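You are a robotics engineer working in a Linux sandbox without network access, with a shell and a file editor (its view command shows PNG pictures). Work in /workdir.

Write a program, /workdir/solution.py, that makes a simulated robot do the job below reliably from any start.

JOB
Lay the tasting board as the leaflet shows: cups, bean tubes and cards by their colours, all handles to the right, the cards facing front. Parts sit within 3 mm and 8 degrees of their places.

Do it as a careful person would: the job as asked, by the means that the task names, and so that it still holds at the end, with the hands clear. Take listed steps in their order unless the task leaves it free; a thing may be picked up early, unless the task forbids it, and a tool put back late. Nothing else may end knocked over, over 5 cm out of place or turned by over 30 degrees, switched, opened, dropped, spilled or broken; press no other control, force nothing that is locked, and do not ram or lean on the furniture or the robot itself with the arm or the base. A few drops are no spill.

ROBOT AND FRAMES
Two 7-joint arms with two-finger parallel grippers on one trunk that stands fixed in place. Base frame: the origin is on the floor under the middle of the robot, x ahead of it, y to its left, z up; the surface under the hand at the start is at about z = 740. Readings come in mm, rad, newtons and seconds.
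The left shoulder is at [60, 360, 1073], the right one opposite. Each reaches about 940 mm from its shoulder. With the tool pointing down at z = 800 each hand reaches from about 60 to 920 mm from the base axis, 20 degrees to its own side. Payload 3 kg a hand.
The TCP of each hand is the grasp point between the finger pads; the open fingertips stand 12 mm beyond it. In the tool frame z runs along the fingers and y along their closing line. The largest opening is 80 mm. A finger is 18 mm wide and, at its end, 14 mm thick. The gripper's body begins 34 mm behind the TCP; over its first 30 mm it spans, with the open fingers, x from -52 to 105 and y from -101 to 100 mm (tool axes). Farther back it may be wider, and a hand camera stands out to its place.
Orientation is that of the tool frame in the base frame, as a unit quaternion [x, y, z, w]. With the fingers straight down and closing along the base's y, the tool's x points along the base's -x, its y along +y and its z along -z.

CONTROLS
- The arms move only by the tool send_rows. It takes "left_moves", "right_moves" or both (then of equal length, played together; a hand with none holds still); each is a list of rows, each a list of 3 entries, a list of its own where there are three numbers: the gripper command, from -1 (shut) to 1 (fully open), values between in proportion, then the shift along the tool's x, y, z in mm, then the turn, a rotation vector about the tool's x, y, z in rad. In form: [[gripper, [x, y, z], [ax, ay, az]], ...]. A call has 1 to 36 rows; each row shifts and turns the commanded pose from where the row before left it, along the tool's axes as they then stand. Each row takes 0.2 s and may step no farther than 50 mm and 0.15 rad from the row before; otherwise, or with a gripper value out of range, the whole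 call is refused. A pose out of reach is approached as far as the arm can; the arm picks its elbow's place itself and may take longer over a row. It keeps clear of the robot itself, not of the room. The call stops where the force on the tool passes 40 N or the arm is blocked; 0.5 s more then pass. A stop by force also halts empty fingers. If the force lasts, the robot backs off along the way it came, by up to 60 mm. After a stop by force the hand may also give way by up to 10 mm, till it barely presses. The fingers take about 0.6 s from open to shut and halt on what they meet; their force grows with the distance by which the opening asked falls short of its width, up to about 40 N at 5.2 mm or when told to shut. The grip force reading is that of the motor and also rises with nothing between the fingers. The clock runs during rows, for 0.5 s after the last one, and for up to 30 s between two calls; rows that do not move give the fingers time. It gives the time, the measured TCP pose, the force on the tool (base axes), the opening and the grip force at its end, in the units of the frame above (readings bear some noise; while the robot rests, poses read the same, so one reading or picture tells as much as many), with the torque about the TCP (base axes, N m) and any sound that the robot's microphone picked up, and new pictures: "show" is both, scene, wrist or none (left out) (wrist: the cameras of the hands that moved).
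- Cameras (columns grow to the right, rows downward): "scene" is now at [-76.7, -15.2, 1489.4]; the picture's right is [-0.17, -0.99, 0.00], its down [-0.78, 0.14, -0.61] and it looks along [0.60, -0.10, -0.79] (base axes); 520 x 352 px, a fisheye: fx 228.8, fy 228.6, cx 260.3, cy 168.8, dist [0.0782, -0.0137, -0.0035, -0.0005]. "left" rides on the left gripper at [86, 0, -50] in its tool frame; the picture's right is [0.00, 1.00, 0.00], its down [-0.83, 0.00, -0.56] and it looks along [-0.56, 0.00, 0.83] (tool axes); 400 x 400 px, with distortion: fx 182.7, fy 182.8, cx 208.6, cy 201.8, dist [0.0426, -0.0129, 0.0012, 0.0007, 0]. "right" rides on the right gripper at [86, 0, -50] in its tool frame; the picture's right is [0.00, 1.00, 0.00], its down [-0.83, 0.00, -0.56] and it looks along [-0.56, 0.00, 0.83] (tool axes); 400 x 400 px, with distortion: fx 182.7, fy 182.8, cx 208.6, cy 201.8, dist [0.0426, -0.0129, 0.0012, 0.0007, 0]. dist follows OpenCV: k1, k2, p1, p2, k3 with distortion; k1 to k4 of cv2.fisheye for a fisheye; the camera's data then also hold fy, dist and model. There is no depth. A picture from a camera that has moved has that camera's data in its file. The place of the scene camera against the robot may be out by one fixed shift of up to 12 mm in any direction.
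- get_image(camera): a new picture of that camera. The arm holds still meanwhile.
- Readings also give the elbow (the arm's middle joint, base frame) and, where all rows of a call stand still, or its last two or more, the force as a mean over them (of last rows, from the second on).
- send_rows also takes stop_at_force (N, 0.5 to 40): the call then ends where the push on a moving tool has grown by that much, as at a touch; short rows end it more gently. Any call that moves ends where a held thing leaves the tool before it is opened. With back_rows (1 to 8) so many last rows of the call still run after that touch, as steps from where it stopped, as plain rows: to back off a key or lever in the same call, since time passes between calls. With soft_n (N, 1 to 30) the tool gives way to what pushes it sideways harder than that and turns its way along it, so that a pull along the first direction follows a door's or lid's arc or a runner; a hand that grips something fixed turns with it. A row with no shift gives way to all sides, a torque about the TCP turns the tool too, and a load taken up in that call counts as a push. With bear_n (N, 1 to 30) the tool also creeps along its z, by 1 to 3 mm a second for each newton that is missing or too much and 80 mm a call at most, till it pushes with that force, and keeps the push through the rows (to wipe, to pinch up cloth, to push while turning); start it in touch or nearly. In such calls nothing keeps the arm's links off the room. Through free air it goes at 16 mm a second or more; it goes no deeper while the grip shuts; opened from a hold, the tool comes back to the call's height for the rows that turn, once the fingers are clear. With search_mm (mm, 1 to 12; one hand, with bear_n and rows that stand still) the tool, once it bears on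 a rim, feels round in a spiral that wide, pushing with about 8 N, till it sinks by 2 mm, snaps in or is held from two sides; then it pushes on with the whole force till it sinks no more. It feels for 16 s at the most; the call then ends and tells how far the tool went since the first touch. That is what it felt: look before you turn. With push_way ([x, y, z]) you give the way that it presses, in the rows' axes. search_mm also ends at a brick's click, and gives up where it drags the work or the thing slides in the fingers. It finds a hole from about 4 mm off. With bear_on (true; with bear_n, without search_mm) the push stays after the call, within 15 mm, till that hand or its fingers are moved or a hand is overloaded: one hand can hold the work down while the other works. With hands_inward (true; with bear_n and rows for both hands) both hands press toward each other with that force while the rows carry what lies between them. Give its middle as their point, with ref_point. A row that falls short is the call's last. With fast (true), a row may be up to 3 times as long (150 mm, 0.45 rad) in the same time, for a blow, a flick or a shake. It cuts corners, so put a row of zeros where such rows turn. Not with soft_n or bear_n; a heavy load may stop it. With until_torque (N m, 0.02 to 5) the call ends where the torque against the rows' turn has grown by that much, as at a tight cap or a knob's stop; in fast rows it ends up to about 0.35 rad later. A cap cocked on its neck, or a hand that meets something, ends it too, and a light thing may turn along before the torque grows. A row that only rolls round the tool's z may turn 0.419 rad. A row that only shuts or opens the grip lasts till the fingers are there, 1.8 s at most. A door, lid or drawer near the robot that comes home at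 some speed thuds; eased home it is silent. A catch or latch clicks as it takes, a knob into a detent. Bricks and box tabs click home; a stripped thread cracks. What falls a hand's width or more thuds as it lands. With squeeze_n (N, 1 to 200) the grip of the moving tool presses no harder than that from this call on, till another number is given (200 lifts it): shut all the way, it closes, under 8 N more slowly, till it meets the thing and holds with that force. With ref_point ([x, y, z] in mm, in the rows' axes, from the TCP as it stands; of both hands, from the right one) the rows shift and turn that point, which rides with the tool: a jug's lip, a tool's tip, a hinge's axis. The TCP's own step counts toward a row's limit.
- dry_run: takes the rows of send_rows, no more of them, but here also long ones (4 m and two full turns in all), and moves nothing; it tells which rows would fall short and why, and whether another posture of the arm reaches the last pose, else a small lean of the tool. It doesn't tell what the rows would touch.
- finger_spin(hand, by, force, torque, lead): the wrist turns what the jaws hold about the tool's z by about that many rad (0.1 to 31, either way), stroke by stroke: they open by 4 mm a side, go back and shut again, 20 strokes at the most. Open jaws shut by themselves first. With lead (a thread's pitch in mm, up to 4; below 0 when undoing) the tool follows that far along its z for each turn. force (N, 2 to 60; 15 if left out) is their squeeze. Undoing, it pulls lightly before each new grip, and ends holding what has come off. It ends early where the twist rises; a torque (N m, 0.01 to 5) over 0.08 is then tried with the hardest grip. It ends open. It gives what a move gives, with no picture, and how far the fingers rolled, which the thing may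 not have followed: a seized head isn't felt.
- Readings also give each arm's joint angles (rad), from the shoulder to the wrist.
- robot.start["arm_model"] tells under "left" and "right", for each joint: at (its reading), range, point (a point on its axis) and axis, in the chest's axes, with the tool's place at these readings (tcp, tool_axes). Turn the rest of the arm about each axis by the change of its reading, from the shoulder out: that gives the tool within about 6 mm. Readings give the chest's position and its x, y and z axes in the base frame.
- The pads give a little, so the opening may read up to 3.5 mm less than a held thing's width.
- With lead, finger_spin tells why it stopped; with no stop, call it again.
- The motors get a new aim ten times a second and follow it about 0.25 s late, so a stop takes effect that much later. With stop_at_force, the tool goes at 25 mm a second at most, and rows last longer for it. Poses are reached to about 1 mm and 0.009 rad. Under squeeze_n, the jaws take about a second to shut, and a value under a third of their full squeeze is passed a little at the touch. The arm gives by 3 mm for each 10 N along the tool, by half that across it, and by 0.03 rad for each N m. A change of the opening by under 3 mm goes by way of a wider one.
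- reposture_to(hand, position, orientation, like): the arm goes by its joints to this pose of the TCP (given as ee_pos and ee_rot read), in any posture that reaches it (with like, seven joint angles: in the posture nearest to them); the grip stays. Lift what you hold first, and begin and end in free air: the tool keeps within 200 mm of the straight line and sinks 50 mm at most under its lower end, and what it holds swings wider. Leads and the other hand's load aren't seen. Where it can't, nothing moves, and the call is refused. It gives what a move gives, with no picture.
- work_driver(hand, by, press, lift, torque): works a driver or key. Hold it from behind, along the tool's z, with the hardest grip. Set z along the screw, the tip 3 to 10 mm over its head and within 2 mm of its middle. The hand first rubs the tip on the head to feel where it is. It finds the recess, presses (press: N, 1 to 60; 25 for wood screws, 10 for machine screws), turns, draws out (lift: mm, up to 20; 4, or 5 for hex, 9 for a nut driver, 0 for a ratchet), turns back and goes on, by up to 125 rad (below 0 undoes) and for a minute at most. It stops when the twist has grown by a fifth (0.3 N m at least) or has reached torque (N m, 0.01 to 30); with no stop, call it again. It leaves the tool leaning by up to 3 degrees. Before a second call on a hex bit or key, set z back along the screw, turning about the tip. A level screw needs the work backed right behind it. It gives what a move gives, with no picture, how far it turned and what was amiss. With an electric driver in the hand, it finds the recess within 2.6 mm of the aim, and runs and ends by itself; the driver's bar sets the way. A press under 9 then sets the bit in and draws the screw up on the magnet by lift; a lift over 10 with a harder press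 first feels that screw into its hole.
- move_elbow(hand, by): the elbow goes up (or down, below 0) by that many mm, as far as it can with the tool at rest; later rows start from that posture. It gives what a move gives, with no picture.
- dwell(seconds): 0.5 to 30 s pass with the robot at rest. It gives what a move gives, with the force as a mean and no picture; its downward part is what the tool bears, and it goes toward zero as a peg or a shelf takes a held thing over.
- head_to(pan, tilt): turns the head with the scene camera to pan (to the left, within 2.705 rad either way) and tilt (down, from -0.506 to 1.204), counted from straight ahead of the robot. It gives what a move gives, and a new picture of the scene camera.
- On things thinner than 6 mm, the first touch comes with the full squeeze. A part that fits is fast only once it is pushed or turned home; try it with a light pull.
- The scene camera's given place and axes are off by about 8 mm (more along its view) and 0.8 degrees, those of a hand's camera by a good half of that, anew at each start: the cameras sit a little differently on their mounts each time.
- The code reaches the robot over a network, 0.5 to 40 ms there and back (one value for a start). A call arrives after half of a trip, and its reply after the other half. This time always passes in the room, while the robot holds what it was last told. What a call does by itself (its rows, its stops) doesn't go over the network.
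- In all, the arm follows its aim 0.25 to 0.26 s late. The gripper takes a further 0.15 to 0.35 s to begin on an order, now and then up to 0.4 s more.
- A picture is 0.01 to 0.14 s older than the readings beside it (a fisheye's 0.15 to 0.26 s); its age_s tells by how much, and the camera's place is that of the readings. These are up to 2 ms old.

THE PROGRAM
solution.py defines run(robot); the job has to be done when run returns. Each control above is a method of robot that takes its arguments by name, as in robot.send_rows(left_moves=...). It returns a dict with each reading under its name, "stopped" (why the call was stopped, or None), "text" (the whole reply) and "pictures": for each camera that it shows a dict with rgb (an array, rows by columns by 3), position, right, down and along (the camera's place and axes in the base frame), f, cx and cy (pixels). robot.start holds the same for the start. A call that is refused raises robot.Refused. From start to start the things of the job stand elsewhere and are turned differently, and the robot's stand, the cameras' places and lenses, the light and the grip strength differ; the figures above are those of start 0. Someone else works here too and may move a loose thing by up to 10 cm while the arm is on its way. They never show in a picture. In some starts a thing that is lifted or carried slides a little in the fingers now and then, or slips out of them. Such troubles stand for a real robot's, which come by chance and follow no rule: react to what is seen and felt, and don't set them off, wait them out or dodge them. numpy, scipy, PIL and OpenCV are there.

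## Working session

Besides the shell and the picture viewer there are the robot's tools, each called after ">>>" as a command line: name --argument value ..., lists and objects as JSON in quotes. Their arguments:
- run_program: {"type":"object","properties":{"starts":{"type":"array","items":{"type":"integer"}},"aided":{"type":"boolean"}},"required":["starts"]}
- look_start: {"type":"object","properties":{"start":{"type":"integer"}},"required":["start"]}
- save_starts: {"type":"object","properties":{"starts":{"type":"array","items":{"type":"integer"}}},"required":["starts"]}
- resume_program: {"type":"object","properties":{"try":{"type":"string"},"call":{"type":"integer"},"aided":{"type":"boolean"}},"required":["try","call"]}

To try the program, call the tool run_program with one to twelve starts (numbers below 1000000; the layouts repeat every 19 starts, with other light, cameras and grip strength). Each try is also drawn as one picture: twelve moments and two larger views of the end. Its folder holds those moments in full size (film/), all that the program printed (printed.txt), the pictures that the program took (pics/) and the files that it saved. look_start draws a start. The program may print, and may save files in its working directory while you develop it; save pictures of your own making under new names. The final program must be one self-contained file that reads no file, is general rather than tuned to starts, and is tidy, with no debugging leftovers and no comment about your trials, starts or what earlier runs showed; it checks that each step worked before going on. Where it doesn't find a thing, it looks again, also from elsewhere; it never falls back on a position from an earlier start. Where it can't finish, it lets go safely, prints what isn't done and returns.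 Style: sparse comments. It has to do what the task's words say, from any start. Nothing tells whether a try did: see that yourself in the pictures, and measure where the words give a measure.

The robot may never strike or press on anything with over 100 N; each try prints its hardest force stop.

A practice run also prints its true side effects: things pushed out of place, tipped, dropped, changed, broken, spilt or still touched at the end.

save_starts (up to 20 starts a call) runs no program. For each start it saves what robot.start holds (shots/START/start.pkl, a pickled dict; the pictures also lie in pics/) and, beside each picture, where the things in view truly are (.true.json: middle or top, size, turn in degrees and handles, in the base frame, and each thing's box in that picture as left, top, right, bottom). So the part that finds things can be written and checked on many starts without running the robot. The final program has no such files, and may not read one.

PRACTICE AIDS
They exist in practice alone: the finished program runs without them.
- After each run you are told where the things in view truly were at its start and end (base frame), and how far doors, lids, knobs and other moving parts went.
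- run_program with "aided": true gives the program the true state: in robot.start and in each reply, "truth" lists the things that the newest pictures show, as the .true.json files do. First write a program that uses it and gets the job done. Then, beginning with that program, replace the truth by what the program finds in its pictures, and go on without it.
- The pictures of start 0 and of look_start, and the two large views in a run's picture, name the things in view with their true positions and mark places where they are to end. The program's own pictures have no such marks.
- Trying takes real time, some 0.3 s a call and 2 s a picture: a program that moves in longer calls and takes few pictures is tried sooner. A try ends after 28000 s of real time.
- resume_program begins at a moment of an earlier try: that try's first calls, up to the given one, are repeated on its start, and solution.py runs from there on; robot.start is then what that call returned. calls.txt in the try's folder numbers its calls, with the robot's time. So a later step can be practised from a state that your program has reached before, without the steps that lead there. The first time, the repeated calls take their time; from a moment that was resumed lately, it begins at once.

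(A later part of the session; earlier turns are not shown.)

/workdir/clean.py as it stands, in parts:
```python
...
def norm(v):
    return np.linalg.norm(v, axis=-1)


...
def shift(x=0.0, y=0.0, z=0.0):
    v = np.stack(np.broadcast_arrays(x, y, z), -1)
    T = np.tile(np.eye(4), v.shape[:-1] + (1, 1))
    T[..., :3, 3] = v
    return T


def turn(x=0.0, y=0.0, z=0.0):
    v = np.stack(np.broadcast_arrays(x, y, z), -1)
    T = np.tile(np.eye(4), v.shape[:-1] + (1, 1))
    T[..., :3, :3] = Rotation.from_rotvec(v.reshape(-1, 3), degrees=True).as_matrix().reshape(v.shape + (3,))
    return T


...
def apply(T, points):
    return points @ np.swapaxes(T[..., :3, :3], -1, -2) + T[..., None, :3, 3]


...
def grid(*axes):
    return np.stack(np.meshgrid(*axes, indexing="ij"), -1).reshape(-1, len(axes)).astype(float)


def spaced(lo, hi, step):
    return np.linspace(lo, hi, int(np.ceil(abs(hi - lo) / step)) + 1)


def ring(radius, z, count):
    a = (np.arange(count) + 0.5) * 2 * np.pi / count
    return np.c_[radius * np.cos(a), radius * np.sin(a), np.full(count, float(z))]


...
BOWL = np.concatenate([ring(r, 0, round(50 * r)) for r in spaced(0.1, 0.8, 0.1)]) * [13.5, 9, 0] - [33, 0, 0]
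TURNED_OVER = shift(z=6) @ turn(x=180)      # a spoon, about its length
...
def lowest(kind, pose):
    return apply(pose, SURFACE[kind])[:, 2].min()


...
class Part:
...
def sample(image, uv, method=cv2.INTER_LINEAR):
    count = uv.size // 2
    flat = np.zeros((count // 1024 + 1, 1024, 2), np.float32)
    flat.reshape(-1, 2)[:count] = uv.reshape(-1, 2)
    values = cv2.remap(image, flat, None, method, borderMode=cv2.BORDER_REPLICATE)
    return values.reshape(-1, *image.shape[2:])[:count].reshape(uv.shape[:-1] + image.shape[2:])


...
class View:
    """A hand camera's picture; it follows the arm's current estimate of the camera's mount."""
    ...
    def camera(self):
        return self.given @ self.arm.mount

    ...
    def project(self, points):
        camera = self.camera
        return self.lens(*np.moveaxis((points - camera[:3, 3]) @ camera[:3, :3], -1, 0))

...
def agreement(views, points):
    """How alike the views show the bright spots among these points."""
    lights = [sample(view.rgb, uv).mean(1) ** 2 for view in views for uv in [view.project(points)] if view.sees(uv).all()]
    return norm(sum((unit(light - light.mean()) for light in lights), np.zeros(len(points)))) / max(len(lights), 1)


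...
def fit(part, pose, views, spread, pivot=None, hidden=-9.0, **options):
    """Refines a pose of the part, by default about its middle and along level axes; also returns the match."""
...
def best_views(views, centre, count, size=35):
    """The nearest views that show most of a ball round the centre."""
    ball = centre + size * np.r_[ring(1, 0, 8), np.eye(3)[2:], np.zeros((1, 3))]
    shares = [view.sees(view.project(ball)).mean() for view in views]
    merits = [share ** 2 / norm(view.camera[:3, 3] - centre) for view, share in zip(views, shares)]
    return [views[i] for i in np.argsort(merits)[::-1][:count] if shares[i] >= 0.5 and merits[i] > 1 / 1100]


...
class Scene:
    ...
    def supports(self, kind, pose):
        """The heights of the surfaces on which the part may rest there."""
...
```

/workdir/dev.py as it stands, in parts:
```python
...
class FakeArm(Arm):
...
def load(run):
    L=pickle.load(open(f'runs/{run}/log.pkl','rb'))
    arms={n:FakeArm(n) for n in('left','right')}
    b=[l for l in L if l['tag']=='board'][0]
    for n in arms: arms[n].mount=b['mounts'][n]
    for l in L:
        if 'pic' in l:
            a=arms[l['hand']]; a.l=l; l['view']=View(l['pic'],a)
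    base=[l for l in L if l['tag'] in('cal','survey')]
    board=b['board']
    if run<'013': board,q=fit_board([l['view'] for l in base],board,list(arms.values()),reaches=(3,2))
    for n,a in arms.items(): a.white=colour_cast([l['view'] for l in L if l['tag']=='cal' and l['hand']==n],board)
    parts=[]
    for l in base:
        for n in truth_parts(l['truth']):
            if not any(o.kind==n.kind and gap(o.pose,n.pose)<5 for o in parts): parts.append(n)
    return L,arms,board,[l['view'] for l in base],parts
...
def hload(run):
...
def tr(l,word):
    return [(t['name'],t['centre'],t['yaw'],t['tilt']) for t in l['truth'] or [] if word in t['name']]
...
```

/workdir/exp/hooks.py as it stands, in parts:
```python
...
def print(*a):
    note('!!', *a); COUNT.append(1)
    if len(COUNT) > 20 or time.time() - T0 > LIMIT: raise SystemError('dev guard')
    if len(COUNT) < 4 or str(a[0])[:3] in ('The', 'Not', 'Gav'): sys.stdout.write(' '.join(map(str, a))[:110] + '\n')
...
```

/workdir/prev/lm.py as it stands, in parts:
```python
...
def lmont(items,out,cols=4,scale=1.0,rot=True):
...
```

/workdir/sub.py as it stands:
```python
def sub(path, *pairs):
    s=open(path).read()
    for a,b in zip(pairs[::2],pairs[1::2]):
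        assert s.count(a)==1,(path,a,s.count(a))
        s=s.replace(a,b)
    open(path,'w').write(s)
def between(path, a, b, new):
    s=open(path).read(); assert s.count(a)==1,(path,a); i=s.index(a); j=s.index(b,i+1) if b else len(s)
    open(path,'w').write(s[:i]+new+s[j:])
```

```bash
cd /workdir; for s in 33 35; do echo == $s; grep -vE "^   (board fit|down|elbow)" runs/031_start$s/trace.txt | cut -c1-230; done
```

```text
== 33
   off right [-2.4, 0.5, -0.6] [0.0, 0.0, 0.1]
== plan 3 dish left contact [0.0, 0.0, 29.0] tilt 2.5 15.0 cost 2.9 seat [571.4, -203.9, 754.5] 0.0 shun 0 took 0.3 real 11
   sight 3 dish m 91 d [1.0, 0.2]
   sight 4 dish m 20 d [4.5, 0.2]
  measure 9 red cup 132 [678.3, 357.6, 748.5] d [0.1, 0.0]
  measure 9 dish 0 [795.2, 369.5, 746.9] d [1.5, 0.0]
  measure 9 glass 80 [813.2, 216.7, 740.5] d [0.3, 0.0]
  search dish [(135, 850, 318, 741, 0)] 0 s
!! the dish may not be where it should be
== plan 26 dish left contact [0.0, 0.0, 29.0] tilt 15.0 15.0 cost 3.0 seat [571.4, -203.9, 754.5] 0.0 shun 0 took 1.4 real 45
   sight 10 dish m 120 d [0.8, 0.0]
   sight 11 dish m 138 d [1.2, 0.0]
   load 12 m [152, 154] d [0.5, -0.3, -0.1] 0.2 w 48.3
   sight 13 dish m 121 d [0.2, 0.0]
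   off left [-3.1, -2.0, -1.1] [0.1, -0.1, 0.1]
== plan 49 spoon right contact [-32.5, 0.0, 4.5] tilt 0.0 0.0 cost 3.6 HALT [432.0, -560.0, 740.5] 0.0 shun 0 took 5.9 real 85
   sight 14 spoon m 93 d [0.4, 0.7]
   off right [-2.7, 0.2, 0.4] [0.0, 0.1, -0.1]
   sight 15 spoon m 94 d [0.7, 0.8]
   off right [-2.3, -0.7, -1.0] [0.0, 0.1, -0.1]
   off right [-3.1, 0.3, -0.7] [0.1, -0.1, 0.2]
   load 16 m [76, 76] d [0.0, 0.0, 0.0] 0.0 w 15.4
   off right [-3.0, 0.3, -0.7] [0.1, -0.1, 0.2]
   off right [-2.4, -0.7, 0.7] [0.1, -0.1, 0.2]
   sight 17 spoon m 80 d [1.3, 0.7]
== plan 74 spoon right contact [21.0, -0.0, -0.3] tilt 25.0 62.0 cost 4.6 HALT [464.0, -592.0, 740.5] 0.0 shun 0 took 0.8 real 111
  measure 23 spoon 128 [462.7, -587.4, 740.5] d [4.8, 1.5]
TOPPLED [([463.0, -588.0, 742.0], 118.0, 178), ([593.0, -449.0, 759.0], -3.0, 0), ([711.0, -455.0, 759.0], -3.0, 0)]
FLIPPED [([463.0, -588.0, 742.0], 118.0, 178), ([593.0, -449.0, 759.0], -3.0, 0), ([711.0, -455.0, 759.0], -3.0, 0)]
== plan 103 spoon right contact [-32.5, 0.0, 4.5] tilt 0.0 0.0 cost 9.5 seat [522.6, 96.1, 762.0] 0.0 shun 0 took 0.4 real 153
== plan 104 spoon right contact [32.0, 0.0, 2.2] tilt 0.0 2.0 cost 8.5 seat [522.6, 96.1, 762.0] 0.0 shun 0 took 0.2 real 153
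   sight 24 spoon m 79 d [0.8, 0.1]
   sight 25 spoon m 120 d [1.1, 0.2]
   off right [-2.7, -1.4, -2.1] [-0.1, 0.2, 0.4]
   load 26 m [44, 60] d [-0.1, 0.3, 2.1] 2.8 w 6.4
   off right [-2.4, -0.9, -1.4] [-0.1, 0.3, 0.2]
   off right [-2.7, -1.4, -1.7] [-0.1, 0.3, 0.2]
   off right [-2.8, -0.7, -1.7] [-0.1, 0.3, 0.2]
   off right [-2.7, -0.3, -1.9] [-0.1, 0.3, 0.2]
   sight 27 spoon m 146 d [3.4, 0.3]
   off right [2.5, 0.5, 1.3] [-0.0, 0.1, 0.2]
   off left [-3.0, 0.3, -0.7] [0.2, -0.0, -0.0]
   off left [-1.8, -1.7, -1.6] [0.2, -0.0, -0.0]
   off left [-2.1, -1.8, -2.4] [0.2, 0.1, -0.0]
   off left [-2.2, -1.6, -1.5] [0.1, -0.0, 0.1]
  measure 32 glass 93 [443.4, 65.7, 740.5] d [0.3, 0.0]
  measure 32 spoon 167 [522.5, 94.1, 762.0] d [1.5, 0.0]
!! the spoon may not be where it should be
== nudge [2.0, -0.0, 0.0] -0.0
   off left [-2.0, -0.2, -1.9] [0.2, -0.2, 0.1]
   off left [0.9, 0.0, -3.6] [0.0, 0.2, 0.1]
   off left [-0.3, 1.1, -2.7] [0.0, 0.2, 0.1]
   off left [1.1, 0.7, -3.1] [0.0, 0.2, 0.1]
  measure 37 glass 98 [443.3, 65.8, 740.5] d [0.1, 0.0]
  measure 37 spoon 176 [522.1, 96.3, 762.0] d [2.2, 0.0]
== plan 169 spoon right contact [37.0, 0.0, 2.2] tilt 0.0 0.0 cost 5.1 seat [522.5, -11.9, 762.0] 0.0 shun 0 took 2.5 real 228
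   off right [1.4, 2.2, 0.4] [-0.2, 0.2, 0.4]
   sight 38 spoon m 85 d [0.7, 0.3]
   sight 39 spoon m 139 d [1.5, 0.9]
   off right [1.5, -0.6, 2.4] [0.2, -0.2, -0.4]
   load 40 m [18, 22] d [0.0, 0.0, 0.0] 0.0 w 6.5
   off right [0.9, -0.9, 2.4] [0.2, -0.2, -0.3]
   off right [2.4, 0.1, 1.6] [0.2, -0.2, -0.3]
   sight 41 spoon m 127 d [1.1, 0.4]
== plan 197 spoon right contact [4.0, 0.0, 2.2] tilt 0.0 0.0 cost 0.6 HALT [600.0, -600.0, 740.5] 0.0 shun 0 took 0.3 real 260
   sight 42 spoon m 68 d [1.3, 1.4]
   sight 43 spoon m 28 d [1.4, 0.5]
   load 44 m [8, 52] d [-2.0, 0.0, 2.5] 10.5 w 4.7
   sight 45 spoon m 66 d [2.7, 1.0]
  measure 50 spoon 130 [601.3, -602.2, 746.5] d [2.6, 180.0]
!! the spoon may not be where it should be
== plan 235 spoon right contact [21.0, -0.0, -0.3] tilt 25.0 62.0 cost 8.7 HALT [604.0, -532.0, 740.5] 0.0 shun 0 took 0.6 real 300
   sight 51 spoon m 70 d [1.4, 0.4]
   sight 52 spoon m 12 d [0.7, 0.6]
  measure 57 spoon 120 [601.1, -602.2, 746.5] d [0.0, 0.3]
!! the spoon may not be where it should be
== plan 257 spoon right contact [21.0, -0.0, -0.3] tilt 25.0 62.0 cost 8.7 HALT [604.0, -532.0, 740.5] 0.0 shun 0 took 0.8 real 323
   sight 58 spoon m 71 d [3.1, 1.0]
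   sight 59 spoon m 12 d [1.9, 0.0]
   load 60 m [-13, 2] d [0.0, 0.0, 0.0] 0.0 w 6.1
  measure 65 red tube 95 [700.7, -395.4, 748.5] d [0.5, 0.0]
  measure 65 green tube 107 [490.8, -385.3, 748.5] d [0.4, 0.0]
  measure 65 blue tube 114 [595.8, -390.4, 748.5] d [0.3, 0.0]
  measure 65 spoon 17 [609.9, -534.2, 739.4] d [6.4, 3.4]
  search spoon [(108, 613, -542, 741, 0)] 5 s
TOPPLED [([613.0, -541.0, 743.0], -37.0, 0), ([523.0, 96.0, 764.0], -90.0, 0)]
== plan 295 spoon right contact [-32.5, 0.0, 4.5] tilt 0.0 2.0 cost 6.6 seat [522.5, -119.9, 762.0] 0.0 shun 0 took 4.0 real 373
   sight 66 spoon m 59 d [0.4, 0.7]
   sight 67 spoon m 78 d [0.4, 0.2]
   load 68 m [49, 58] d [0.0, 0.0, 0.0] 0.0 w 15.6
   sight 69 spoon m 119 d [0.7, 0.6]
   off left [2.5, 0.8, -0.2] [-0.1, 0.1, 0.1]
  measure 75 dish 141 [570.8, -204.6, 754.5] d [1.1, 0.0]
  measure 75 spoon 154 [522.2, 96.4, 762.0] d [0.3, 0.8]
  measure 75 spoon 180 [523.8, -11.2, 762.0] d [1.0, 0.5]
  measure 75 spoon 184 [521.6, -120.0, 762.0] d [1.1, 0.8]
!! The board is laid.
real 436
== 35
== plan 3 dish left contact [0.0, 0.0, 29.0] tilt 0.0 0.0 cost 2.0 seat [521.8, -103.0, 754.1] 0.0 shun 0 took 0.3 real 19
   sight 3 dish m 91 d [0.4, 0.0]
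   sight 4 dish m 166 d [0.2, 0.0]
   load 5 m [210, 209] d [0.8, 0.2, 0.4] 0.2 w 48.7
   sight 6 dish m 115 d [0.6, 0.0]
== plan 26 spoon right contact [37.0, 0.0, 2.2] tilt 0.0 0.0 cost 2.3 HALT [388.0, -444.0, 740.1] 0.0 shun 0 took 2.7 real 56
   sight 7 spoon m 100 d [0.1, 0.3]
   sight 8 spoon m 196 d [0.3, 0.0]
   load 9 m [58, 66] d [0.0, 0.0, 0.0] 0.0 w 6.5
   sight 10 spoon m 40 d [3.5, 0.1]
  measure 15 green tube 109 [418.7, -302.4, 748.1] d [0.2, 0.0]
  measure 15 spoon 137 [408.0, -361.7, 756.1] d [0.1, 0.0]
  measure 15 spoon 65 [387.1, -448.1, 740.1] d [4.2, 1.2]
  search spoon [(65, 387, -448, 740, 0)] 18 s
  measure 20 spoon 57 [387.4, -447.6, 740.1] d [0.6, 0.6]
!! the spoon may not be where it should be
== plan 72 spoon right contact [-32.5, 0.0, 4.5] tilt 0.0 2.0 cost 9.8 seat [472.9, 197.0, 761.6] 0.0 shun 0 took 0.4 real 128
== plan 73 spoon right contact [32.0, 0.0, 2.2] tilt 0.0 0.0 cost 4.0 seat [472.9, 197.0, 761.6] 0.0 shun 0 took 0.1 real 128
   sight 21 spoon m 72 d [1.3, 0.2]
   sight 22 spoon m 115 d [1.0, 0.1]
   load 23 m [100, 99] d [-0.1, -0.0, 0.0] 0.1 w 6.7
   sight 24 spoon m 98 d [0.5, 0.2]
== plan 98 spoon right contact [-32.5, 0.0, 4.5] tilt 0.0 0.0 cost 6.6 seat [472.8, 89.0, 761.6] 0.0 shun 0 took 0.2 real 163
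   sight 25 spoon m 89 d [0.3, 0.1]
   sight 26 spoon m 106 d [0.9, 0.6]
   load 27 m [41, 52] d [0.0, 0.0, 0.0] 0.0 w 16.0
   sight 28 spoon m 97 d [1.4, 0.7]
Traceback (most recent call last):
  File "solution.py", line 1822, in run
    try: _run(Spy(robot))
         ~~~~^^^^^^^^^^^^
  File "solution.py", line 1752, in run
    job.work()
    ~~~~~~~~^^
  File "solution.py", line 1730, in work
    self.advance(place)
    ~~~~~~~~~~~~^^^^^^^
  File "solution.py", line 1848, in advance
    part=self.candidates(place)[0]; seat=sc.seat('spoon',place.column)
         ~~~~~~~~~~~~~~~~~~~~~~^^^
IndexError: list index out of range

real 189
```

```bash
cd /workdir; for s in 32; do echo == $s; grep -vE "^   (board fit|down|elbow)" runs/031_start$s/trace.txt | cut -c1-230 | head -90; done
```

```text
== 32
   off left [-2.5, 0.7, -0.1] [0.0, 0.0, 0.0]
== plan 3 dish left contact [0.0, 0.0, 29.0] tilt 30.0 30.0 cost 1.8 seat [546.7, 285.6, 753.4] 0.0 shun 0 took 0.3 real 15
   sight 3 dish m 61 d [1.1, 0.0]
   sight 4 dish m 59 d [1.3, 0.0]
   load 5 m [110, 110] d [0.1, -0.4, 0.5] 0.0 w 48.3
   sight 6 dish m 96 d [0.8, 0.0]
   off left [1.7, -2.2, -1.3] [0.3, -0.1, -0.1]
== plan 26 spoon right contact [32.0, 0.0, 2.2] tilt 0.0 0.0 cost 0.9 HALT [480.0, -384.0, 739.4] 0.0 shun 0 took 2.4 real 49
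   off right [-1.2, 0.9, -3.6] [-0.1, 0.0, 0.1]
   sight 7 spoon m 67 d [0.7, 0.3]
   off right [1.2, 1.3, -1.9] [-0.1, 0.0, 0.1]
   sight 8 spoon m 141 d [0.8, 0.4]
   load 9 m [145, 146] d [-0.4, -0.1, 0.1] 0.3 w 6.8
   sight 10 spoon m 63 d [0.9, 0.8]
== plan 54 spoon right contact [21.0, -0.0, -0.3] tilt 25.0 62.0 cost 4.6 HALT [552.0, -384.0, 739.4] 0.0 shun 0 took 0.4 real 78
   off right [-1.6, -1.7, 1.5] [0.1, 0.1, -0.1]
  measure 16 red tube 97 [582.2, -247.9, 747.4] d [0.6, 0.0]
  measure 16 blue tube 106 [477.2, -243.0, 747.4] d [0.4, 0.0]
  measure 16 spoon 92 [474.4, -301.8, 755.4] d [0.5, 1.0]
  measure 16 spoon 44 [557.4, -382.0, 747.4] d [9.8, 5.8]
  search spoon [(44, 557, -382, 747, 0), (41, 493, -388, 739, 0)] 23 s
  measure 21 spoon 98 [557.9, -381.1, 745.4] d [7.6, 180.0]
TOPPLED [([356.0, -297.0, 759.0], -3.0, 0), ([474.0, -302.0, 759.0], -3.0, 0), ([557.0, -382.0, 742.0], 5.0, 178)]
FLIPPED [([356.0, -297.0, 759.0], -3.0, 0), ([474.0, -302.0, 759.0], -3.0, 0), ([557.0, -382.0, 742.0], 5.0, 178)]
== plan 99 spoon right contact [37.0, 0.0, 2.2] tilt 0.0 2.0 cost 5.9 seat [635.0, -5.2, 760.9] 0.0 shun 0 took 0.3 real 167
   sight 22 spoon m 72 d [0.8, 0.8]
   sight 23 spoon m 154 d [0.5, 1.2]
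   load 24 m [49, 7] d [0.0, 0.0, 0.0] 0.0 w 6.7
   off right [1.5, 0.0, -2.0] [-0.0, -0.0, 0.6]
   sight 25 spoon m 149 d [1.5, 0.9]
   off right [4.0, -2.3, -1.4] [0.3, -0.1, 0.2]
== plan 127 spoon left contact [-32.5, 0.0, 4.5] tilt 0.0 2.0 cost 6.7 seat [620.7, 101.8, 760.9] 0.0 shun 0 took 3.9 real 198
   off left [-1.6, 0.5, -3.2] [0.3, 0.1, -0.1]
   sight 26 spoon m 77 d [0.5, 0.1]
   off left [-0.8, -1.1, -3.3] [0.3, 0.1, -0.1]
   sight 27 spoon m 119 d [0.9, 0.7]
   off left [1.2, 0.5, -3.4] [0.3, 0.1, -0.1]
   load 28 m [46, 48] d [0.0, 0.0, 0.0] 0.0 w 15.5
   off left [1.3, -2.3, -1.9] [0.4, -0.1, -0.4]
   sight 29 spoon m 156 d [1.0, 1.1]
== plan 159 spoon right contact [4.0, -0.0, 3.8] tilt 0.0 0.0 cost 0.5 HALT [688.0, -356.0, 745.4] 180.0 shun 0 took 3.6 real 236
   off right [4.6, 1.6, -1.8] [0.4, 0.0, 0.2]
   sight 30 spoon m 56 d [0.3, 0.3]
   off right [3.7, 1.4, -1.5] [0.1, 0.0, 0.6]
   off right [3.1, -0.2, 0.5] [0.1, -0.1, 0.6]
   off right [3.8, 0.8, 1.1] [0.2, 0.0, 0.5]
   off right [4.0, 3.0, 0.1] [0.1, 0.0, 0.6]
   off right [2.6, 1.6, -0.7] [0.1, -0.1, 0.6]
  measure 35 red tube 107 [582.6, -247.6, 747.4] d [0.5, 0.0]
  measure 35 blue tube 109 [477.8, -242.4, 747.4] d [0.9, 0.0]
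  measure 35 spoon 10 [557.6, -381.9, 747.4] d [7.5, 180.0]
  search spoon [] 33 s
!! the spoon may not be where it should be
   off left [-2.4, -0.5, -1.7] [-0.2, -0.1, 0.1]
   off left [-2.5, -0.8, -0.9] [-0.3, -0.1, -0.0]
   off left [-4.1, 0.3, 1.0] [-0.2, 0.0, 0.3]
   off left [-3.7, -0.7, -1.8] [-0.2, 0.1, 0.4]
   off left [-5.1, -0.9, -0.4] [-0.3, -0.1, 0.5]
   off left [-0.9, -2.6, -1.1] [-0.2, 0.1, 0.4]
   off left [-4.0, -0.7, -2.1] [-0.2, 0.1, 0.4]
   off left [-3.7, -0.2, -2.7] [-0.2, 0.0, 0.3]
   off right [-1.1, 1.2, 2.5] [0.1, -0.1, 0.5]
   off right [2.7, -0.9, 0.2] [0.1, -0.2, 0.4]
   off right [3.2, -0.6, -0.6] [0.2, -0.1, 0.4]
   off right [2.5, 1.9, -0.3] [0.1, -0.2, 0.4]
   off right [3.3, 1.1, -1.4] [0.2, -0.1, 0.4]
   off right [3.2, 3.4, -1.2] [0.2, -0.1, 0.4]
   off right [3.6, 3.0, -0.8] [0.1, -0.2, 0.4]
   off right [0.8, 3.8, -0.2] [0.1, -0.2, 0.4]
   off right [4.3, 1.1, 0.0] [0.2, -0.1, 0.5]
  measure 55 red card 127 [476.4, -163.3, 747.4] d [1.3, 0.4]
  measure 55 green card 146 [596.1, -169.5, 747.4] d [1.1, 0.2]
  measure 55 blue card 114 [356.4, -157.3, 747.4] d [1.5, 0.9]
  measure 55 red tube 101 [582.1, -247.6, 747.4] d [0.5, 0.0]
  measure 55 green tube 112 [372.4, -237.0, 747.4] d [1.3, 0.0]
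  measure 55 blue tube 116 [477.3, -242.4, 747.4] d [0.5, 0.0]
  measure 55 red cup 101 [557.3, 501.9, 747.4] d [0.2, 0.1]
  measure 55 green cup 101 [373.4, 501.9, 747.4] d [0.0, 0.3]
  measure 55 blue cup 95 [465.4, 501.8, 747.4] d [0.3, 0.8]
  measure 55 dish 184 [546.9, 285.5, 755.7] d [2.2, 0.8]
  measure 55 glass 100 [720.1, 492.5, 739.4] d [0.4, 0.0]
  measure 55 spoon 160 [636.3, -6.3, 760.9] d [1.2, 0.4]
  search spoon [] 6 s
   off right [3.0, -3.4, 0.0] [0.2, -0.2, 0.3]
   off left [-1.9, -0.5, -1.6] [-0.2, 0.1, 0.3]
   off left [-2.5, -0.5, 0.1] [-0.2, 0.1, 0.2]
   off left [-3.8, 1.5, -1.8] [-0.2, 0.1, 0.2]
   off left [-3.3, 1.5, -1.1] [-0.2, 0.1, 0.3]
   off left [-2.2, -0.3, -1.8] [-0.1, 0.1, 0.2]
   off left [-2.5, -1.1, -2.7] [-0.2, 0.1, 0.3]
```

```bash
cd /workdir; export OMP_NUM_THREADS=1; cat t_u.py; cat lm.py; grep -vE "^   (board fit|down|elbow|off)" runs/031_start32/trace.txt | grep -E "spoon|!!|==" | cut -c1-200 | tail -32
```

```text
from dev import *
for run in sys.argv[1:]:
    run=run.replace('runs/','')
    L,arms,sc=hload(run); groups=[]; 
    for i,l in enumerate(L):
        if l['tag'] in('look_round','<listcomp>','look_over_table','inspect'):
            if groups and groups[-1][-1]==i-1 and L[i-1]['tag']==l['tag'] and not(l['tag']=='look_round' and len(groups[-1])==5): groups[-1].append(i)
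            else: groups.append([i])
    out=[]
    for g in groups[:14]:
        ts={}
        for i in g:
            for t in tr(L[i],'spoon'): ts[tuple(t[1])]=t
        for t in list(ts.values())[:3]:
            T=shift(*t[1])@turn(z=t[2])@shift(z=-2.5)
            if len(best_views([L[i]['view'] for i in g],T[:3,3],6))<3: continue
            pose,m=sc.measure(Part('spoon'),T,[L[i]['view'] for i in g]); d=norm(Part('spoon',pose=pose).centre()-t[1])
            out.append(('F' if t[3]>90 else 'u')+f"{int(t[1][2]-740)}:{int(m*100)}"+(f"d{d:.1f}" if d>2 else '')+(f"l{lean(pose):.0f}" if 1<lean(pose)<177 else '')+('' if (lean(pose)>90)==(t[3]>90) else '!!'))
    print(run,*out[:34])
import sys,pickle,numpy as np
from PIL import Image, ImageDraw
def lmont(items,out,cols=4,scale=1.0,rot=True):
    w=int(400*scale)
    W=Image.new('RGB',(cols*w,((len(items)+cols-1)//cols)*w))
    for k,(name,a) in enumerate(items):
        im=Image.fromarray(np.clip(a,0,255).astype(np.uint8))
        if rot: im=im.rotate(180)
        im=im.resize((w,w),Image.BICUBIC)
        ImageDraw.Draw(im).text((4,4),name,fill=(255,255,0),font_size=14)
        W.paste(im,((k%cols)*w,(k//cols)*w))
    W.save(out)
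if __name__=='__main__':
    L=pickle.load(open(f'runs/{sys.argv[1]}/log.pkl','rb'))
    sel=sys.argv[4:]
    items=[(f"{i} {l['tag']} {l.get('kind','')}",l['pic']['rgb']) for i,l in enumerate(L) if 'pic' in l and (str(i) in sel or l['tag'] in sel or l['tag']+':'+str(l.get('kind')) in sel)]
    lmont(items,'v/m.png',int(sys.argv[2]),float(sys.argv[3]))
== DIG spoon []
!! no way was found to move the spoon
== DIG spoon []
!! no way was found to move the spoon
== DIG spoon []
!! no way was found to move the spoon
  measure 104 spoon 182 [634.5, -4.8, 760.9] d [0.2, 0.2]
  measure 104 spoon 189 [620.9, 101.1, 760.9] d [0.4, 0.1]
  measure 104 spoon 160 [606.8, 209.0, 766.9] d [0.6, 0.0]
== DIG spoon []
!! no way was found to move the spoon
== DIG spoon []
!! no way was found to move the spoon
== DIG spoon []
!! no way was found to move the spoon
== DIG spoon []
!! no way was found to move the spoon
  measure 110 spoon 177 [634.6, -4.8, 760.9] d [0.2, 0.1]
  measure 110 spoon 180 [621.0, 100.9, 760.9] d [0.0, 0.0]
  measure 110 spoon 147 [607.0, 208.6, 766.9] d [0.2, 0.2]
== DIG spoon []
!! no way was found to move the spoon
== DIG spoon []
!! no way was found to move the spoon
== DIG spoon []
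!! no way was found to move the spoon
== DIG spoon []
!! no way was found to move the spoon
  measure 116 spoon 177 [634.6, -4.9, 760.9] d [0.1, 0.1]
  measure 116 spoon 188 [621.0, 100.8, 760.9] d [0.2, 0.1]
  measure 116 spoon 156 [606.8, 208.7, 766.9] d [0.1, 0.1]
!! Not done: spoon of the blue column
```

```bash
cd /workdir; export OMP_NUM_THREADS=1; cat > t_v.py <<'E'
from dev import *
def crop(v,c,size=200,mm=70):
    uv=v.project(c[None])[0]; k=size/(2*mm*183/norm(v.camera[:3,3]-c))*1.15
    im=cv2.warpAffine(v.rgb,np.array([[k,0,size/2-k*uv[0]],[0,k,size/2-k*uv[1]]]),(size,size),flags=cv2.INTER_CUBIC)
    return np.clip(im*230/np.percentile(im,98),0,255)
items=[]
for run,idx,c in (('031_start33',range(19,24),(463,-588,743)),('031_start33',range(61,66),(613,-541,743)),('031_start32',range(31,36),(557,-382,743)),('031_start35',range(16,21),(389,-444,743))):
    L,arms,sc=hload(run)
    for i in idx: items.append((f'{run[-2:]} {i}',crop(L[i]['view'],np.array(c,float),280)))
lmont(items,'v/m.png',5,0.7,rot=False)
E
python t_v.py; grep -vE "^   (board fit|down|elbow|off)" runs/031_start32/trace.txt | grep -E "spoon|!!|==" | cut -c1-200 | sed -n 26,50p
```

```text
  measure 75 spoon 173 [636.8, -6.1, 760.9] d [0.6, 0.3]
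  search spoon [(60, 557, -383, 745, 179)] 6 s
  measure 80 spoon 109 [558.5, -381.9, 739.4] d [1.7, 180.0]
== nudge [-1.2, -1.7, 0.0] 0.6
  measure 85 spoon 188 [634.6, -4.9, 760.9] d [2.5, 0.2]
  measure 85 spoon 198 [621.2, 100.9, 760.9] d [0.2, 0.5]
== plan 292 spoon right contact [-8.0, 0.0, 2.2] tilt 0.0 2.0 cost 3.4 seat [606.4, 208.9, 760.9] 0.0 shun 0 took 0.6 real 474
   sight 86 spoon m 80 d [0.8, 0.6]
   sight 87 spoon m 68 d [3.2, 0.8]
   sight 89 spoon m 54 d [3.5, 2.1]
  measure 94 spoon 208 [620.7, 100.9, 760.9] d [0.6, 0.2]
  measure 94 spoon 171 [606.8, 209.3, 766.9] d [0.9, 180.0]
!! the spoon may not be where it should be
== plan 335 dish left contact [0.0, 0.0, 29.0] tilt 6.7 0.0 cost 0.1 seat [546.7, 285.6, 753.4] 0.0 shun 0 took 0.6 real 525
== DIG spoon []
!! no way was found to move the spoon
== DIG spoon []
!! no way was found to move the spoon
== DIG spoon []
!! no way was found to move the spoon
  measure 104 spoon 182 [634.5, -4.8, 760.9] d [0.2, 0.2]
  measure 104 spoon 189 [620.9, 101.1, 760.9] d [0.4, 0.1]
  measure 104 spoon 160 [606.8, 209.0, 766.9] d [0.6, 0.0]
== DIG spoon []
!! no way was found to move the spoon
```

View /workdir/v/m.png

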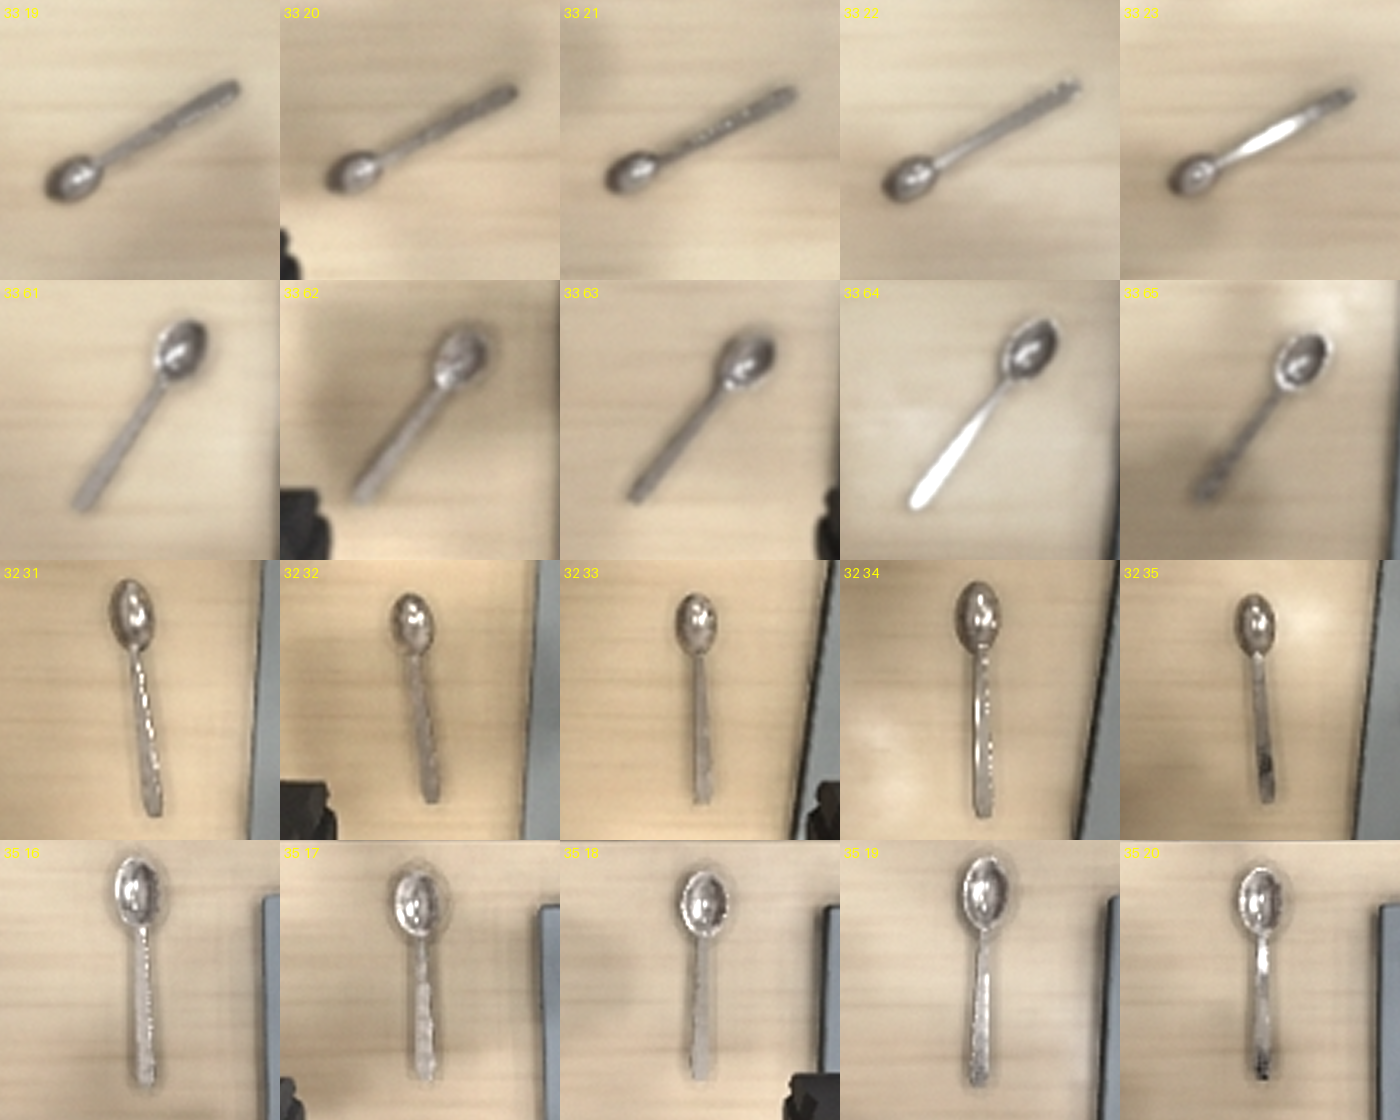

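```bash
cd /workdir; export OMP_NUM_THREADS=1; cat > t_w.py <<'E'
# dataset of view groups with spoons -> spoons.pkl
from dev import *
import os
D=[]
for run in sorted(os.listdir('runs')):
    if run<'018' or not os.path.exists(f'runs/{run}/log.pkl'): continue
    try: L,arms,sc=hload(run)
    except Exception as e: print(run,e); continue
    groups=[]
    for i,l in enumerate(L):
        if l['tag'] in('look_round','<listcomp>','look_over_table','inspect'):
            if groups and groups[-1][-1]==i-1 and L[i-1]['tag']==l['tag'] and not(l['tag']=='look_round' and len(groups[-1])==5): groups[-1].append(i)
            else: groups.append([i])
    seen={}
    for g in groups:
        ts={}
        for i in g:
            for t in tr(L[i],'spoon'): ts[tuple(t[1])]=t
        for t in ts.values():
            z=int(t[1][2]-740); key=(t[3]>90,z,) if (t[3]<90 and z in(19,24)) else (t[3]>90,tuple(t[1]))
            if seen.get(key,0)>=(2 if len(key)==2 and isinstance(key[1],int) else 4): continue
            vs=[L[i]['view'] for i in g]; b=best_views(vs,np.array(t[1]),6)
            if len(b)<3: continue
            seen[key]=seen.get(key,0)+1
            D.append(dict(run=run,g=g[0],tag=L[g[0]]['tag'],t=t,board=L[g[0]]['board'],views=[dict(pic=L[g[vs.index(v)]]['pic'],tool=v.tool,width=v.width,hand=v.arm.name,mount=v.arm.mount,white=v.arm.white) for v in b]))
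    print(run,len(D),flush=True)
pickle.dump(D,open('spoons.pkl','wb'))
from collections import Counter
print(Counter((d['t'][3]>90,int(d['t'][1][2]-740)) for d in D))
E
python t_w.py | tail -3; ls -la spoons.pkl
```

```text
031_start33 131
031_start35 135
Counter({(False, 24): 51, (False, 19): 49, (True, 10): 10, (True, 23): 7, (True, 2): 7, (False, 3): 6, (False, 7): 2, (False, 27): 1, (False, 25): 1, (False, 6): 1})
-rw-r--r-- 1 agent agent 256246062 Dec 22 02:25 spoons.pkl
```

```bash
cd /workdir; export OMP_NUM_THREADS=1; cat >> dev.py <<'E'
def spoons():
    D=pickle.load(open('spoons.pkl','rb'))
    for d in D:
        vs=[]
        for c in d['views']:
            a=FakeArm(c['hand']); a.mount=c['mount']; a.white=c['white']; a.l=c; vs.append(View(c['pic'],a))
        d['views']=vs; t=d['t']; d['T']=shift(*t[1])@turn(z=t[2])@shift(z=-2.6); d['down']=t[3]>90
    return D
E
cat > t_x.py <<'E'
from dev import *
D=spoons(); items=[]
sel=[d for d in D if d['down']]+[d for d in D if not d['down'] and int(d['t'][1][2]-740) not in(19,24)]+[d for d in D if not d['down'] and int(d['t'][1][2]-740) in(19,24)][::4]
G=grid(np.linspace(-53,-13,120),np.linspace(-20,20,120),[5])
for d in sel[:60]:
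    im=np.exp(np.mean([np.log(sample(v.rgb,v.project(apply(d['T'],G)),cv2.INTER_CUBIC).clip(0)+8) for v in d['views']],0)).reshape(120,120,3)
    items.append((f"{'F' if d['down'] else 'u'}{int(d['t'][1][2]-740)} {d['run'][1:3]}.{d['run'][-2:]} {d['g']}",im*230/np.percentile(im,99)))
lmont(items,'v/m.png',10,0.35,rot=False)
E
python t_x.py
```

```text
(no output)
```

View /workdir/v/m.png

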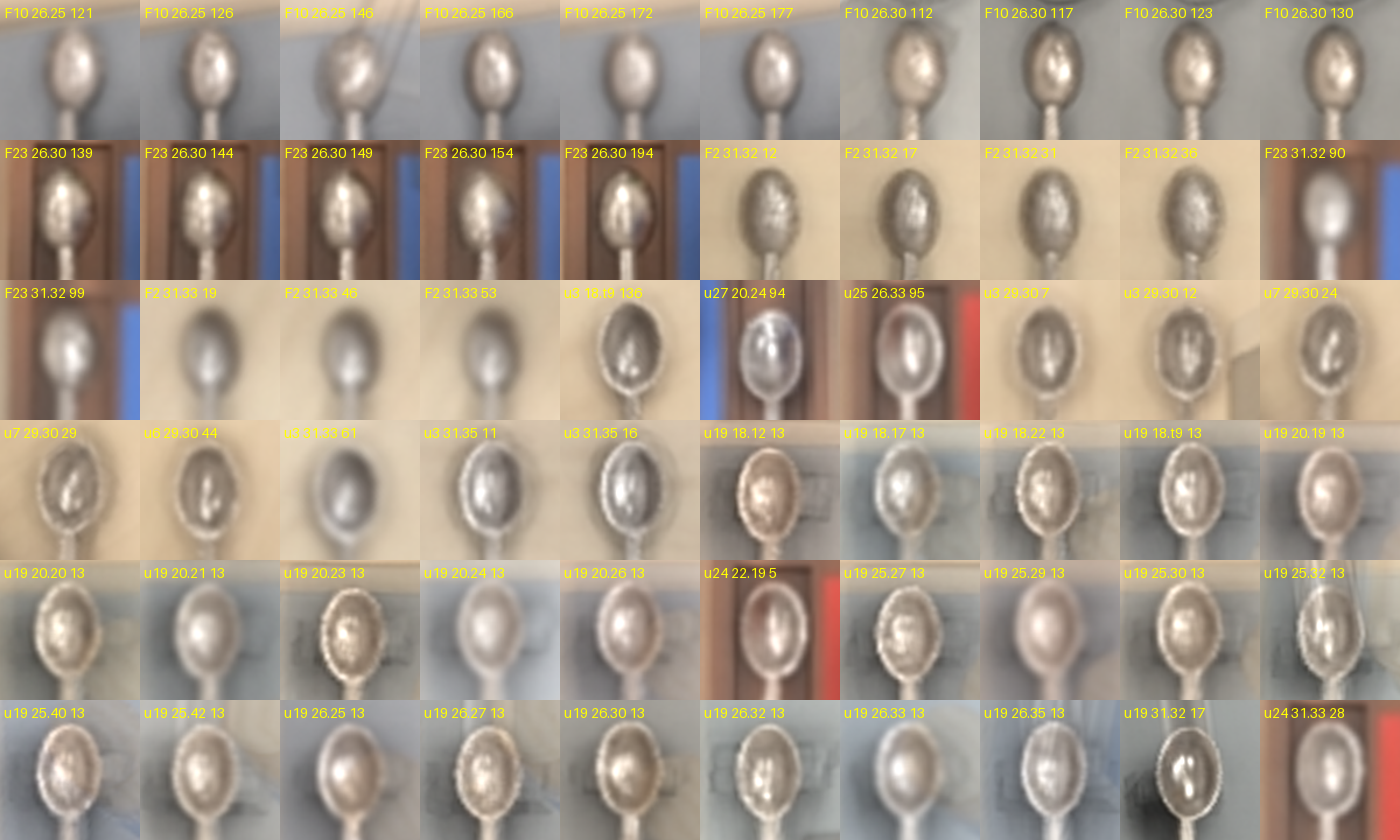

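```bash
cd /workdir; export OMP_NUM_THREADS=1; cat > t_y.py <<'E'
from dev import *
D=spoons()
def prof(views,T,scales,z=5.5):
    P=np.array([ring(s,z,24)*[13.5,9.1,1]-[32.9,0,0] for s in scales])
    return np.mean([np.log(sample(v.rgb.mean(2),v.project(apply(T,P)),cv2.INTER_CUBIC).clip(0)+8) for v in views],0)
S_=np.arange(.5,1.45,.1)
for d in D:
    if d['down'] or int(d['t'][1][2]-740) not in(19,24) or hash(d['g']+len(d['run']))%9==0:
        p=np.median(prof(d['views'],d['T'],S_),1); print('F' if d['down'] else 'u',int(d['t'][1][2]-740),d['run'],d['g'],((p-p[4])*100).round().astype(int))
E
python t_y.py | sort | head -70
```

```text
F 10 026_start25 121 [25 18  9 -3  0  3  4  6  8 10]
F 10 026_start25 126 [35 29 18  0  0  3  9 12 15 17]
F 10 026_start25 146 [14  3 -4 -3  0  1  2  4  6  9]
F 10 026_start25 166 [25 16  9  3  0  6 12 16 18 20]
F 10 026_start25 172 [28 18  8  2  0  4  9 13 16 18]
F 10 026_start25 177 [22 13  7 -2  0  4  9 12 14 16]
F 10 026_start30 112 [22 18  7 -1  0 -2  2  8 12 13]
F 10 026_start30 117 [35 28 14  1  0  7 20 25 28 31]
F 10 026_start30 123 [33 25 13  2  0  5 17 22 25 27]
F 10 026_start30 130 [26 21  6 -5  0  2  7 13 17 18]
F 2 031_start32 12 [ 10   0  -6 -14   0  15  24  28  30  31]
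F 2 031_start32 17 [ 8 -1 -8 -6  0 18 28 33 34 35]
F 2 031_start32 31 [ 6 -1 -8 -8  0 16 26 30 31 32]
F 2 031_start32 36 [  4  -2 -10  -6   0  10  21  27  29  30]
F 2 031_start33 19 [ 0 -2 -6 -7  0 10 18 22 25 27]
F 2 031_start33 46 [-1 -3 -6 -5  0 11 16 21 23 24]
F 2 031_start33 53 [ 5  2 -1 -4  0 10 15 18 20 21]
F 23 026_start30 139 [ 52  35  18   6   0 -12 -14 -17 -19 -17]
F 23 026_start30 144 [ 61  44  35  22   0  -6  -9 -13 -11  -9]
F 23 026_start30 149 [ 52  32  14   7   0 -16 -22 -19 -20 -18]
F 23 026_start30 154 [ 42  34  21   9   0 -13 -19 -24 -23 -20]
F 23 026_start30 194 [ 50  29  20   7   0 -13 -19 -14 -17 -18]
F 23 031_start32 90 [ 56  47  34  17   0 -10 -14  -8  -4   0]
F 23 031_start32 99 [ 52  41  29  14   0 -11 -11  -7  -3   0]
u 19 031_start35 16 [-23 -26 -32 -26   0  -8 -38 -36 -31 -27]
u 25 026_start33 95 [-16 -25 -23 -14   0 -17 -47 -70 -67 -60]
u 27 020_start24 94 [  8   6   7   6   0 -13 -31 -42 -38 -34]
u 3 018_start9 136 [-17 -25 -26 -22   0   3  10   7   9  12]
u 3 029_start30 12 [-19 -25 -18 -16   0   9   8   8  10  13]
u 3 029_start30 7 [-22 -27 -26 -19   0  12   8  10   9  13]
u 3 031_start33 61 [-23 -23 -23 -16   0   9  11  11  12  14]
u 3 031_start35 11 [-17 -25 -22  -9   0 -13 -17 -15 -11  -7]
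u 3 031_start35 16 [-19 -21 -21  -8   0 -18 -13 -11  -8  -3]
u 6 029_start30 44 [-16 -19 -18 -12   0   9  10  11  13  15]
u 7 029_start30 24 [-13 -16 -15 -10   0   7   9  10  11  13]
u 7 029_start30 29 [-14 -16 -15 -14   0   1   3   2   3   6]
```

```bash
cd /workdir; export OMP_NUM_THREADS=1; cat > t_y.py <<'E'
from dev import *
D=spoons(); sc=Scene(); rng=np.random.default_rng(0); out=[]
for n,d in enumerate(D):
    sc.board=d['board']; vs=d['views']; part=Part('spoon'); res=[]
    for side in (0,1):
        T=d['T']@shift(*rng.normal(0,1,2))@(TURNED_OVER if side else np.eye(4))
        T=shift(z=sc.supports('spoon',T)[np.abs(sc.supports('spoon',T)-lowest('spoon',T)).argmin()]-lowest('spoon',T))@T
        if int(d['t'][1][2]-740) in (6,7,25,27): T=d['T']@(TURNED_OVER if side else np.eye(4))
        res.append(fit(part,T,vs,(2,2,0,0,0,3),levels=(2,1,1,0,0,0),count=100))
    out.append(res)
pickle.dump(out,open('spoonfits.pkl','wb'))
E
time python t_y.py
cat > t_z.py <<'E'
from dev import *
D=spoons(); F=pickle.load(open('spoonfits.pkl','rb'))
RINGS=np.array([ring(s,5.5,24)*[13.5,9.1,1]-[32.9,0,0] for s in (.6,.92,1.22)])
def rim(views,T):
    if T[2,2]<0: T=T@TURNED_OVER
    P=RINGS+grid(spaced(-2,2,1),spaced(-1,1,1),[0])[:,None,None]
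    a,b,c=np.moveaxis(np.mean([np.log(sample(v.rgb.mean(2),v.project(apply(T,P.reshape(-1,3)))).reshape(P.shape[:3])+8) for v in views],0),1,0)
    return np.median(b-(a+c)/2,1).max()
def gleam(views,T):
    if T[2,2]<0: T=T@TURNED_OVER
    hi,lo=(max(agreement(views,apply(T,BOWL+(0,0,z))) for z in levels) for levels in ((6,8,10),(2,0,-2)))
    return hi-lo
rows=[]
for d,res in zip(D,F):
    rows.append((d['down'],int(d['t'][1][2]-740),d['run'][1:3]+'.'+d['run'][-2:],d['g'],[int(100*m) for T,m in res],[int(100*rim(d['views'],T)) for T,m in res],[int(100*gleam(d['views'],T)) for T,m in res]))
for r in sorted(rows):
    if r[0] or r[1] not in(19,24) or min(r[5])<9 or min(r[6])<0: print(*r)
E
python t_z.py
```

```text
bash:  8351 Killed                     python t_y.py

real	2m35.091s
user	0m12.093s
sys	1m5.220s
Traceback (most recent call last):
  File "/workdir/t_z.py", line 2, in <module>
    D=spoons(); F=pickle.load(open('spoonfits.pkl','rb'))
                              ~~~~^^^^^^^^^^^^^^^^^^^^^^
FileNotFoundError: [Errno 2] No such file or directory: 'spoonfits.pkl'
```

```bash
cd /workdir; export OMP_NUM_THREADS=1; python - <<'E'
from sub import *
between('dev.py','def spoons():',None,'''def spoons():
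    for d in pickle.load(open('spoons.pkl','rb')):
        vs=[]
        for c in d['views']:
            a=FakeArm(c['hand']); a.mount=c['mount']; a.white=c['white']; a.l=c; vs.append(View(c['pic'],a))
        t=d['t']; yield dict(d,views=vs,T=shift(*t[1])@turn(z=t[2])@shift(z=-2.6),down=t[3]>90)
''')
E
time python t_y.py; python t_z.py
```

```text
False 3 18.t9 136 [140, 83] [13, 18] [12, 14]
False 3 29.30 7 [116, 82] [9, 13] [14, 14]
False 3 29.30 12 [74, 52] [11, 10] [12, 12]
False 3 31.33 61 [108, 90] [10, 13] [9, 8]
False 3 31.35 11 [59, 72] [15, 14] [9, 8]
False 3 31.35 16 [82, 91] [17, 18] [7, 9]
False 6 29.30 44 [62, 75] [9, 8] [6, 5]
False 7 29.30 24 [73, 92] [9, 8] [-1, 0]
False 7 29.30 29 [42, 67] [8, 6] [-1, 1]
False 19 18.12 13 [98, 42] [17, 2] [18, 18]
False 19 20.21 13 [111, 28] [14, 2] [21, 9]
False 19 20.26 13 [79, 8] [17, -5] [21, 30]
False 19 20.26 13 [108, 27] [21, -4] [18, 28]
False 19 31.33 19 [101, 40] [14, 7] [10, 10]
False 19 31.35 16 [148, 56] [34, 6] [16, 10]
False 24 18.12 136 [129, 46] [21, -1] [18, 4]
False 24 18.12 136 [159, 51] [32, 5] [21, 22]
False 24 18.22 109 [114, 60] [32, -5] [9, 11]
False 24 20.19 118 [152, 68] [32, 0] [10, 15]
False 24 20.19 123 [132, 43] [40, -2] [17, 9]
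False 24 20.20 103 [128, 55] [39, -8] [8, 7]
False 24 20.21 103 [151, 51] [43, -5] [8, 3]
False 24 20.23 109 [149, 43] [48, -4] [9, 0]
False 24 20.26 138 [184, 46] [41, 0] [22, 23]
False 24 22.19 18 [126, 25] [38, -3] [21, 24]
False 24 24.19 8 [165, 49] [41, -2] [13, 18]
False 24 25.27 161 [167, 61] [41, 0] [21, 24]
False 24 25.29 108 [148, 30] [36, -1] [19, 16]
False 24 25.30 213 [142, 39] [31, 6] [15, 18]
False 24 25.40 104 [131, 49] [43, -7] [2, 5]
False 24 25.42 128 [111, 19] [26, 3] [7, 4]
False 24 26.27 91 [173, 69] [32, -6] [9, 12]
False 24 26.27 100 [171, 78] [43, 5] [15, 13]
False 24 26.32 114 [130, 56] [16, -5] [4, -3]
False 24 26.32 114 [165, 67] [26, 3] [14, 20]
False 24 26.33 100 [154, 48] [37, -9] [12, 17]
False 24 26.33 113 [142, 35] [32, 3] [23, 21]
False 24 26.35 98 [119, 55] [29, -4] [3, 10]
False 24 31.32 36 [161, 53] [28, 3] [22, 37]
False 25 26.33 95 [151, 57] [36, -7] [13, 18]
False 27 20.24 94 [131, 72] [23, -2] [1, 2]
True 2 31.32 12 [114, 97] [-3, 4] [-13, -15]
True 2 31.32 17 [110, 106] [-2, 7] [-15, -19]
True 2 31.32 31 [105, 101] [-6, 9] [-12, -13]
True 2 31.32 36 [81, 100] [-3, 10] [-15, -16]
True 2 31.33 19 [129, 136] [-3, 2] [-10, -12]
True 2 31.33 46 [106, 132] [0, 6] [-8, -9]
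True 2 31.33 53 [109, 119] [-1, 6] [-7, -8]
True 10 26.25 121 [72, 144] [0, 0] [-13, -11]
True 10 26.25 126 [58, 153] [0, -11] [-14, -12]
True 10 26.25 146 [40, 107] [0, -1] [-19, -18]
True 10 26.25 166 [51, 131] [1, -11] [-11, -9]
True 10 26.25 172 [57, 123] [0, -9] [-14, -12]
True 10 26.25 177 [59, 131] [1, -8] [-12, -11]
True 10 26.30 112 [71, 110] [4, -7] [-12, -13]
True 10 26.30 117 [87, 131] [-12, 4] [-9, -9]
True 10 26.30 123 [68, 115] [-8, -2] [-10, -11]
True 10 26.30 130 [73, 120] [-13, -2] [-10, -9]
True 23 26.30 139 [75, 148] [0, -11] [-13, -15]
True 23 26.30 144 [57, 146] [-10, -11] [-16, -15]
True 23 26.30 149 [57, 147] [4, -15] [-8, -13]
True 23 26.30 154 [54, 162] [1, -1] [-20, -23]
True 23 26.30 194 [55, 146] [6, -14] [-9, -14]
True 23 31.32 90 [70, 171] [-5, -7] [-8, -7]
True 23 31.32 99 [96, 194] [1, -10] [-1, -8]
real	0m30.868s
user	0m30.498s
sys	0m0.364s
```

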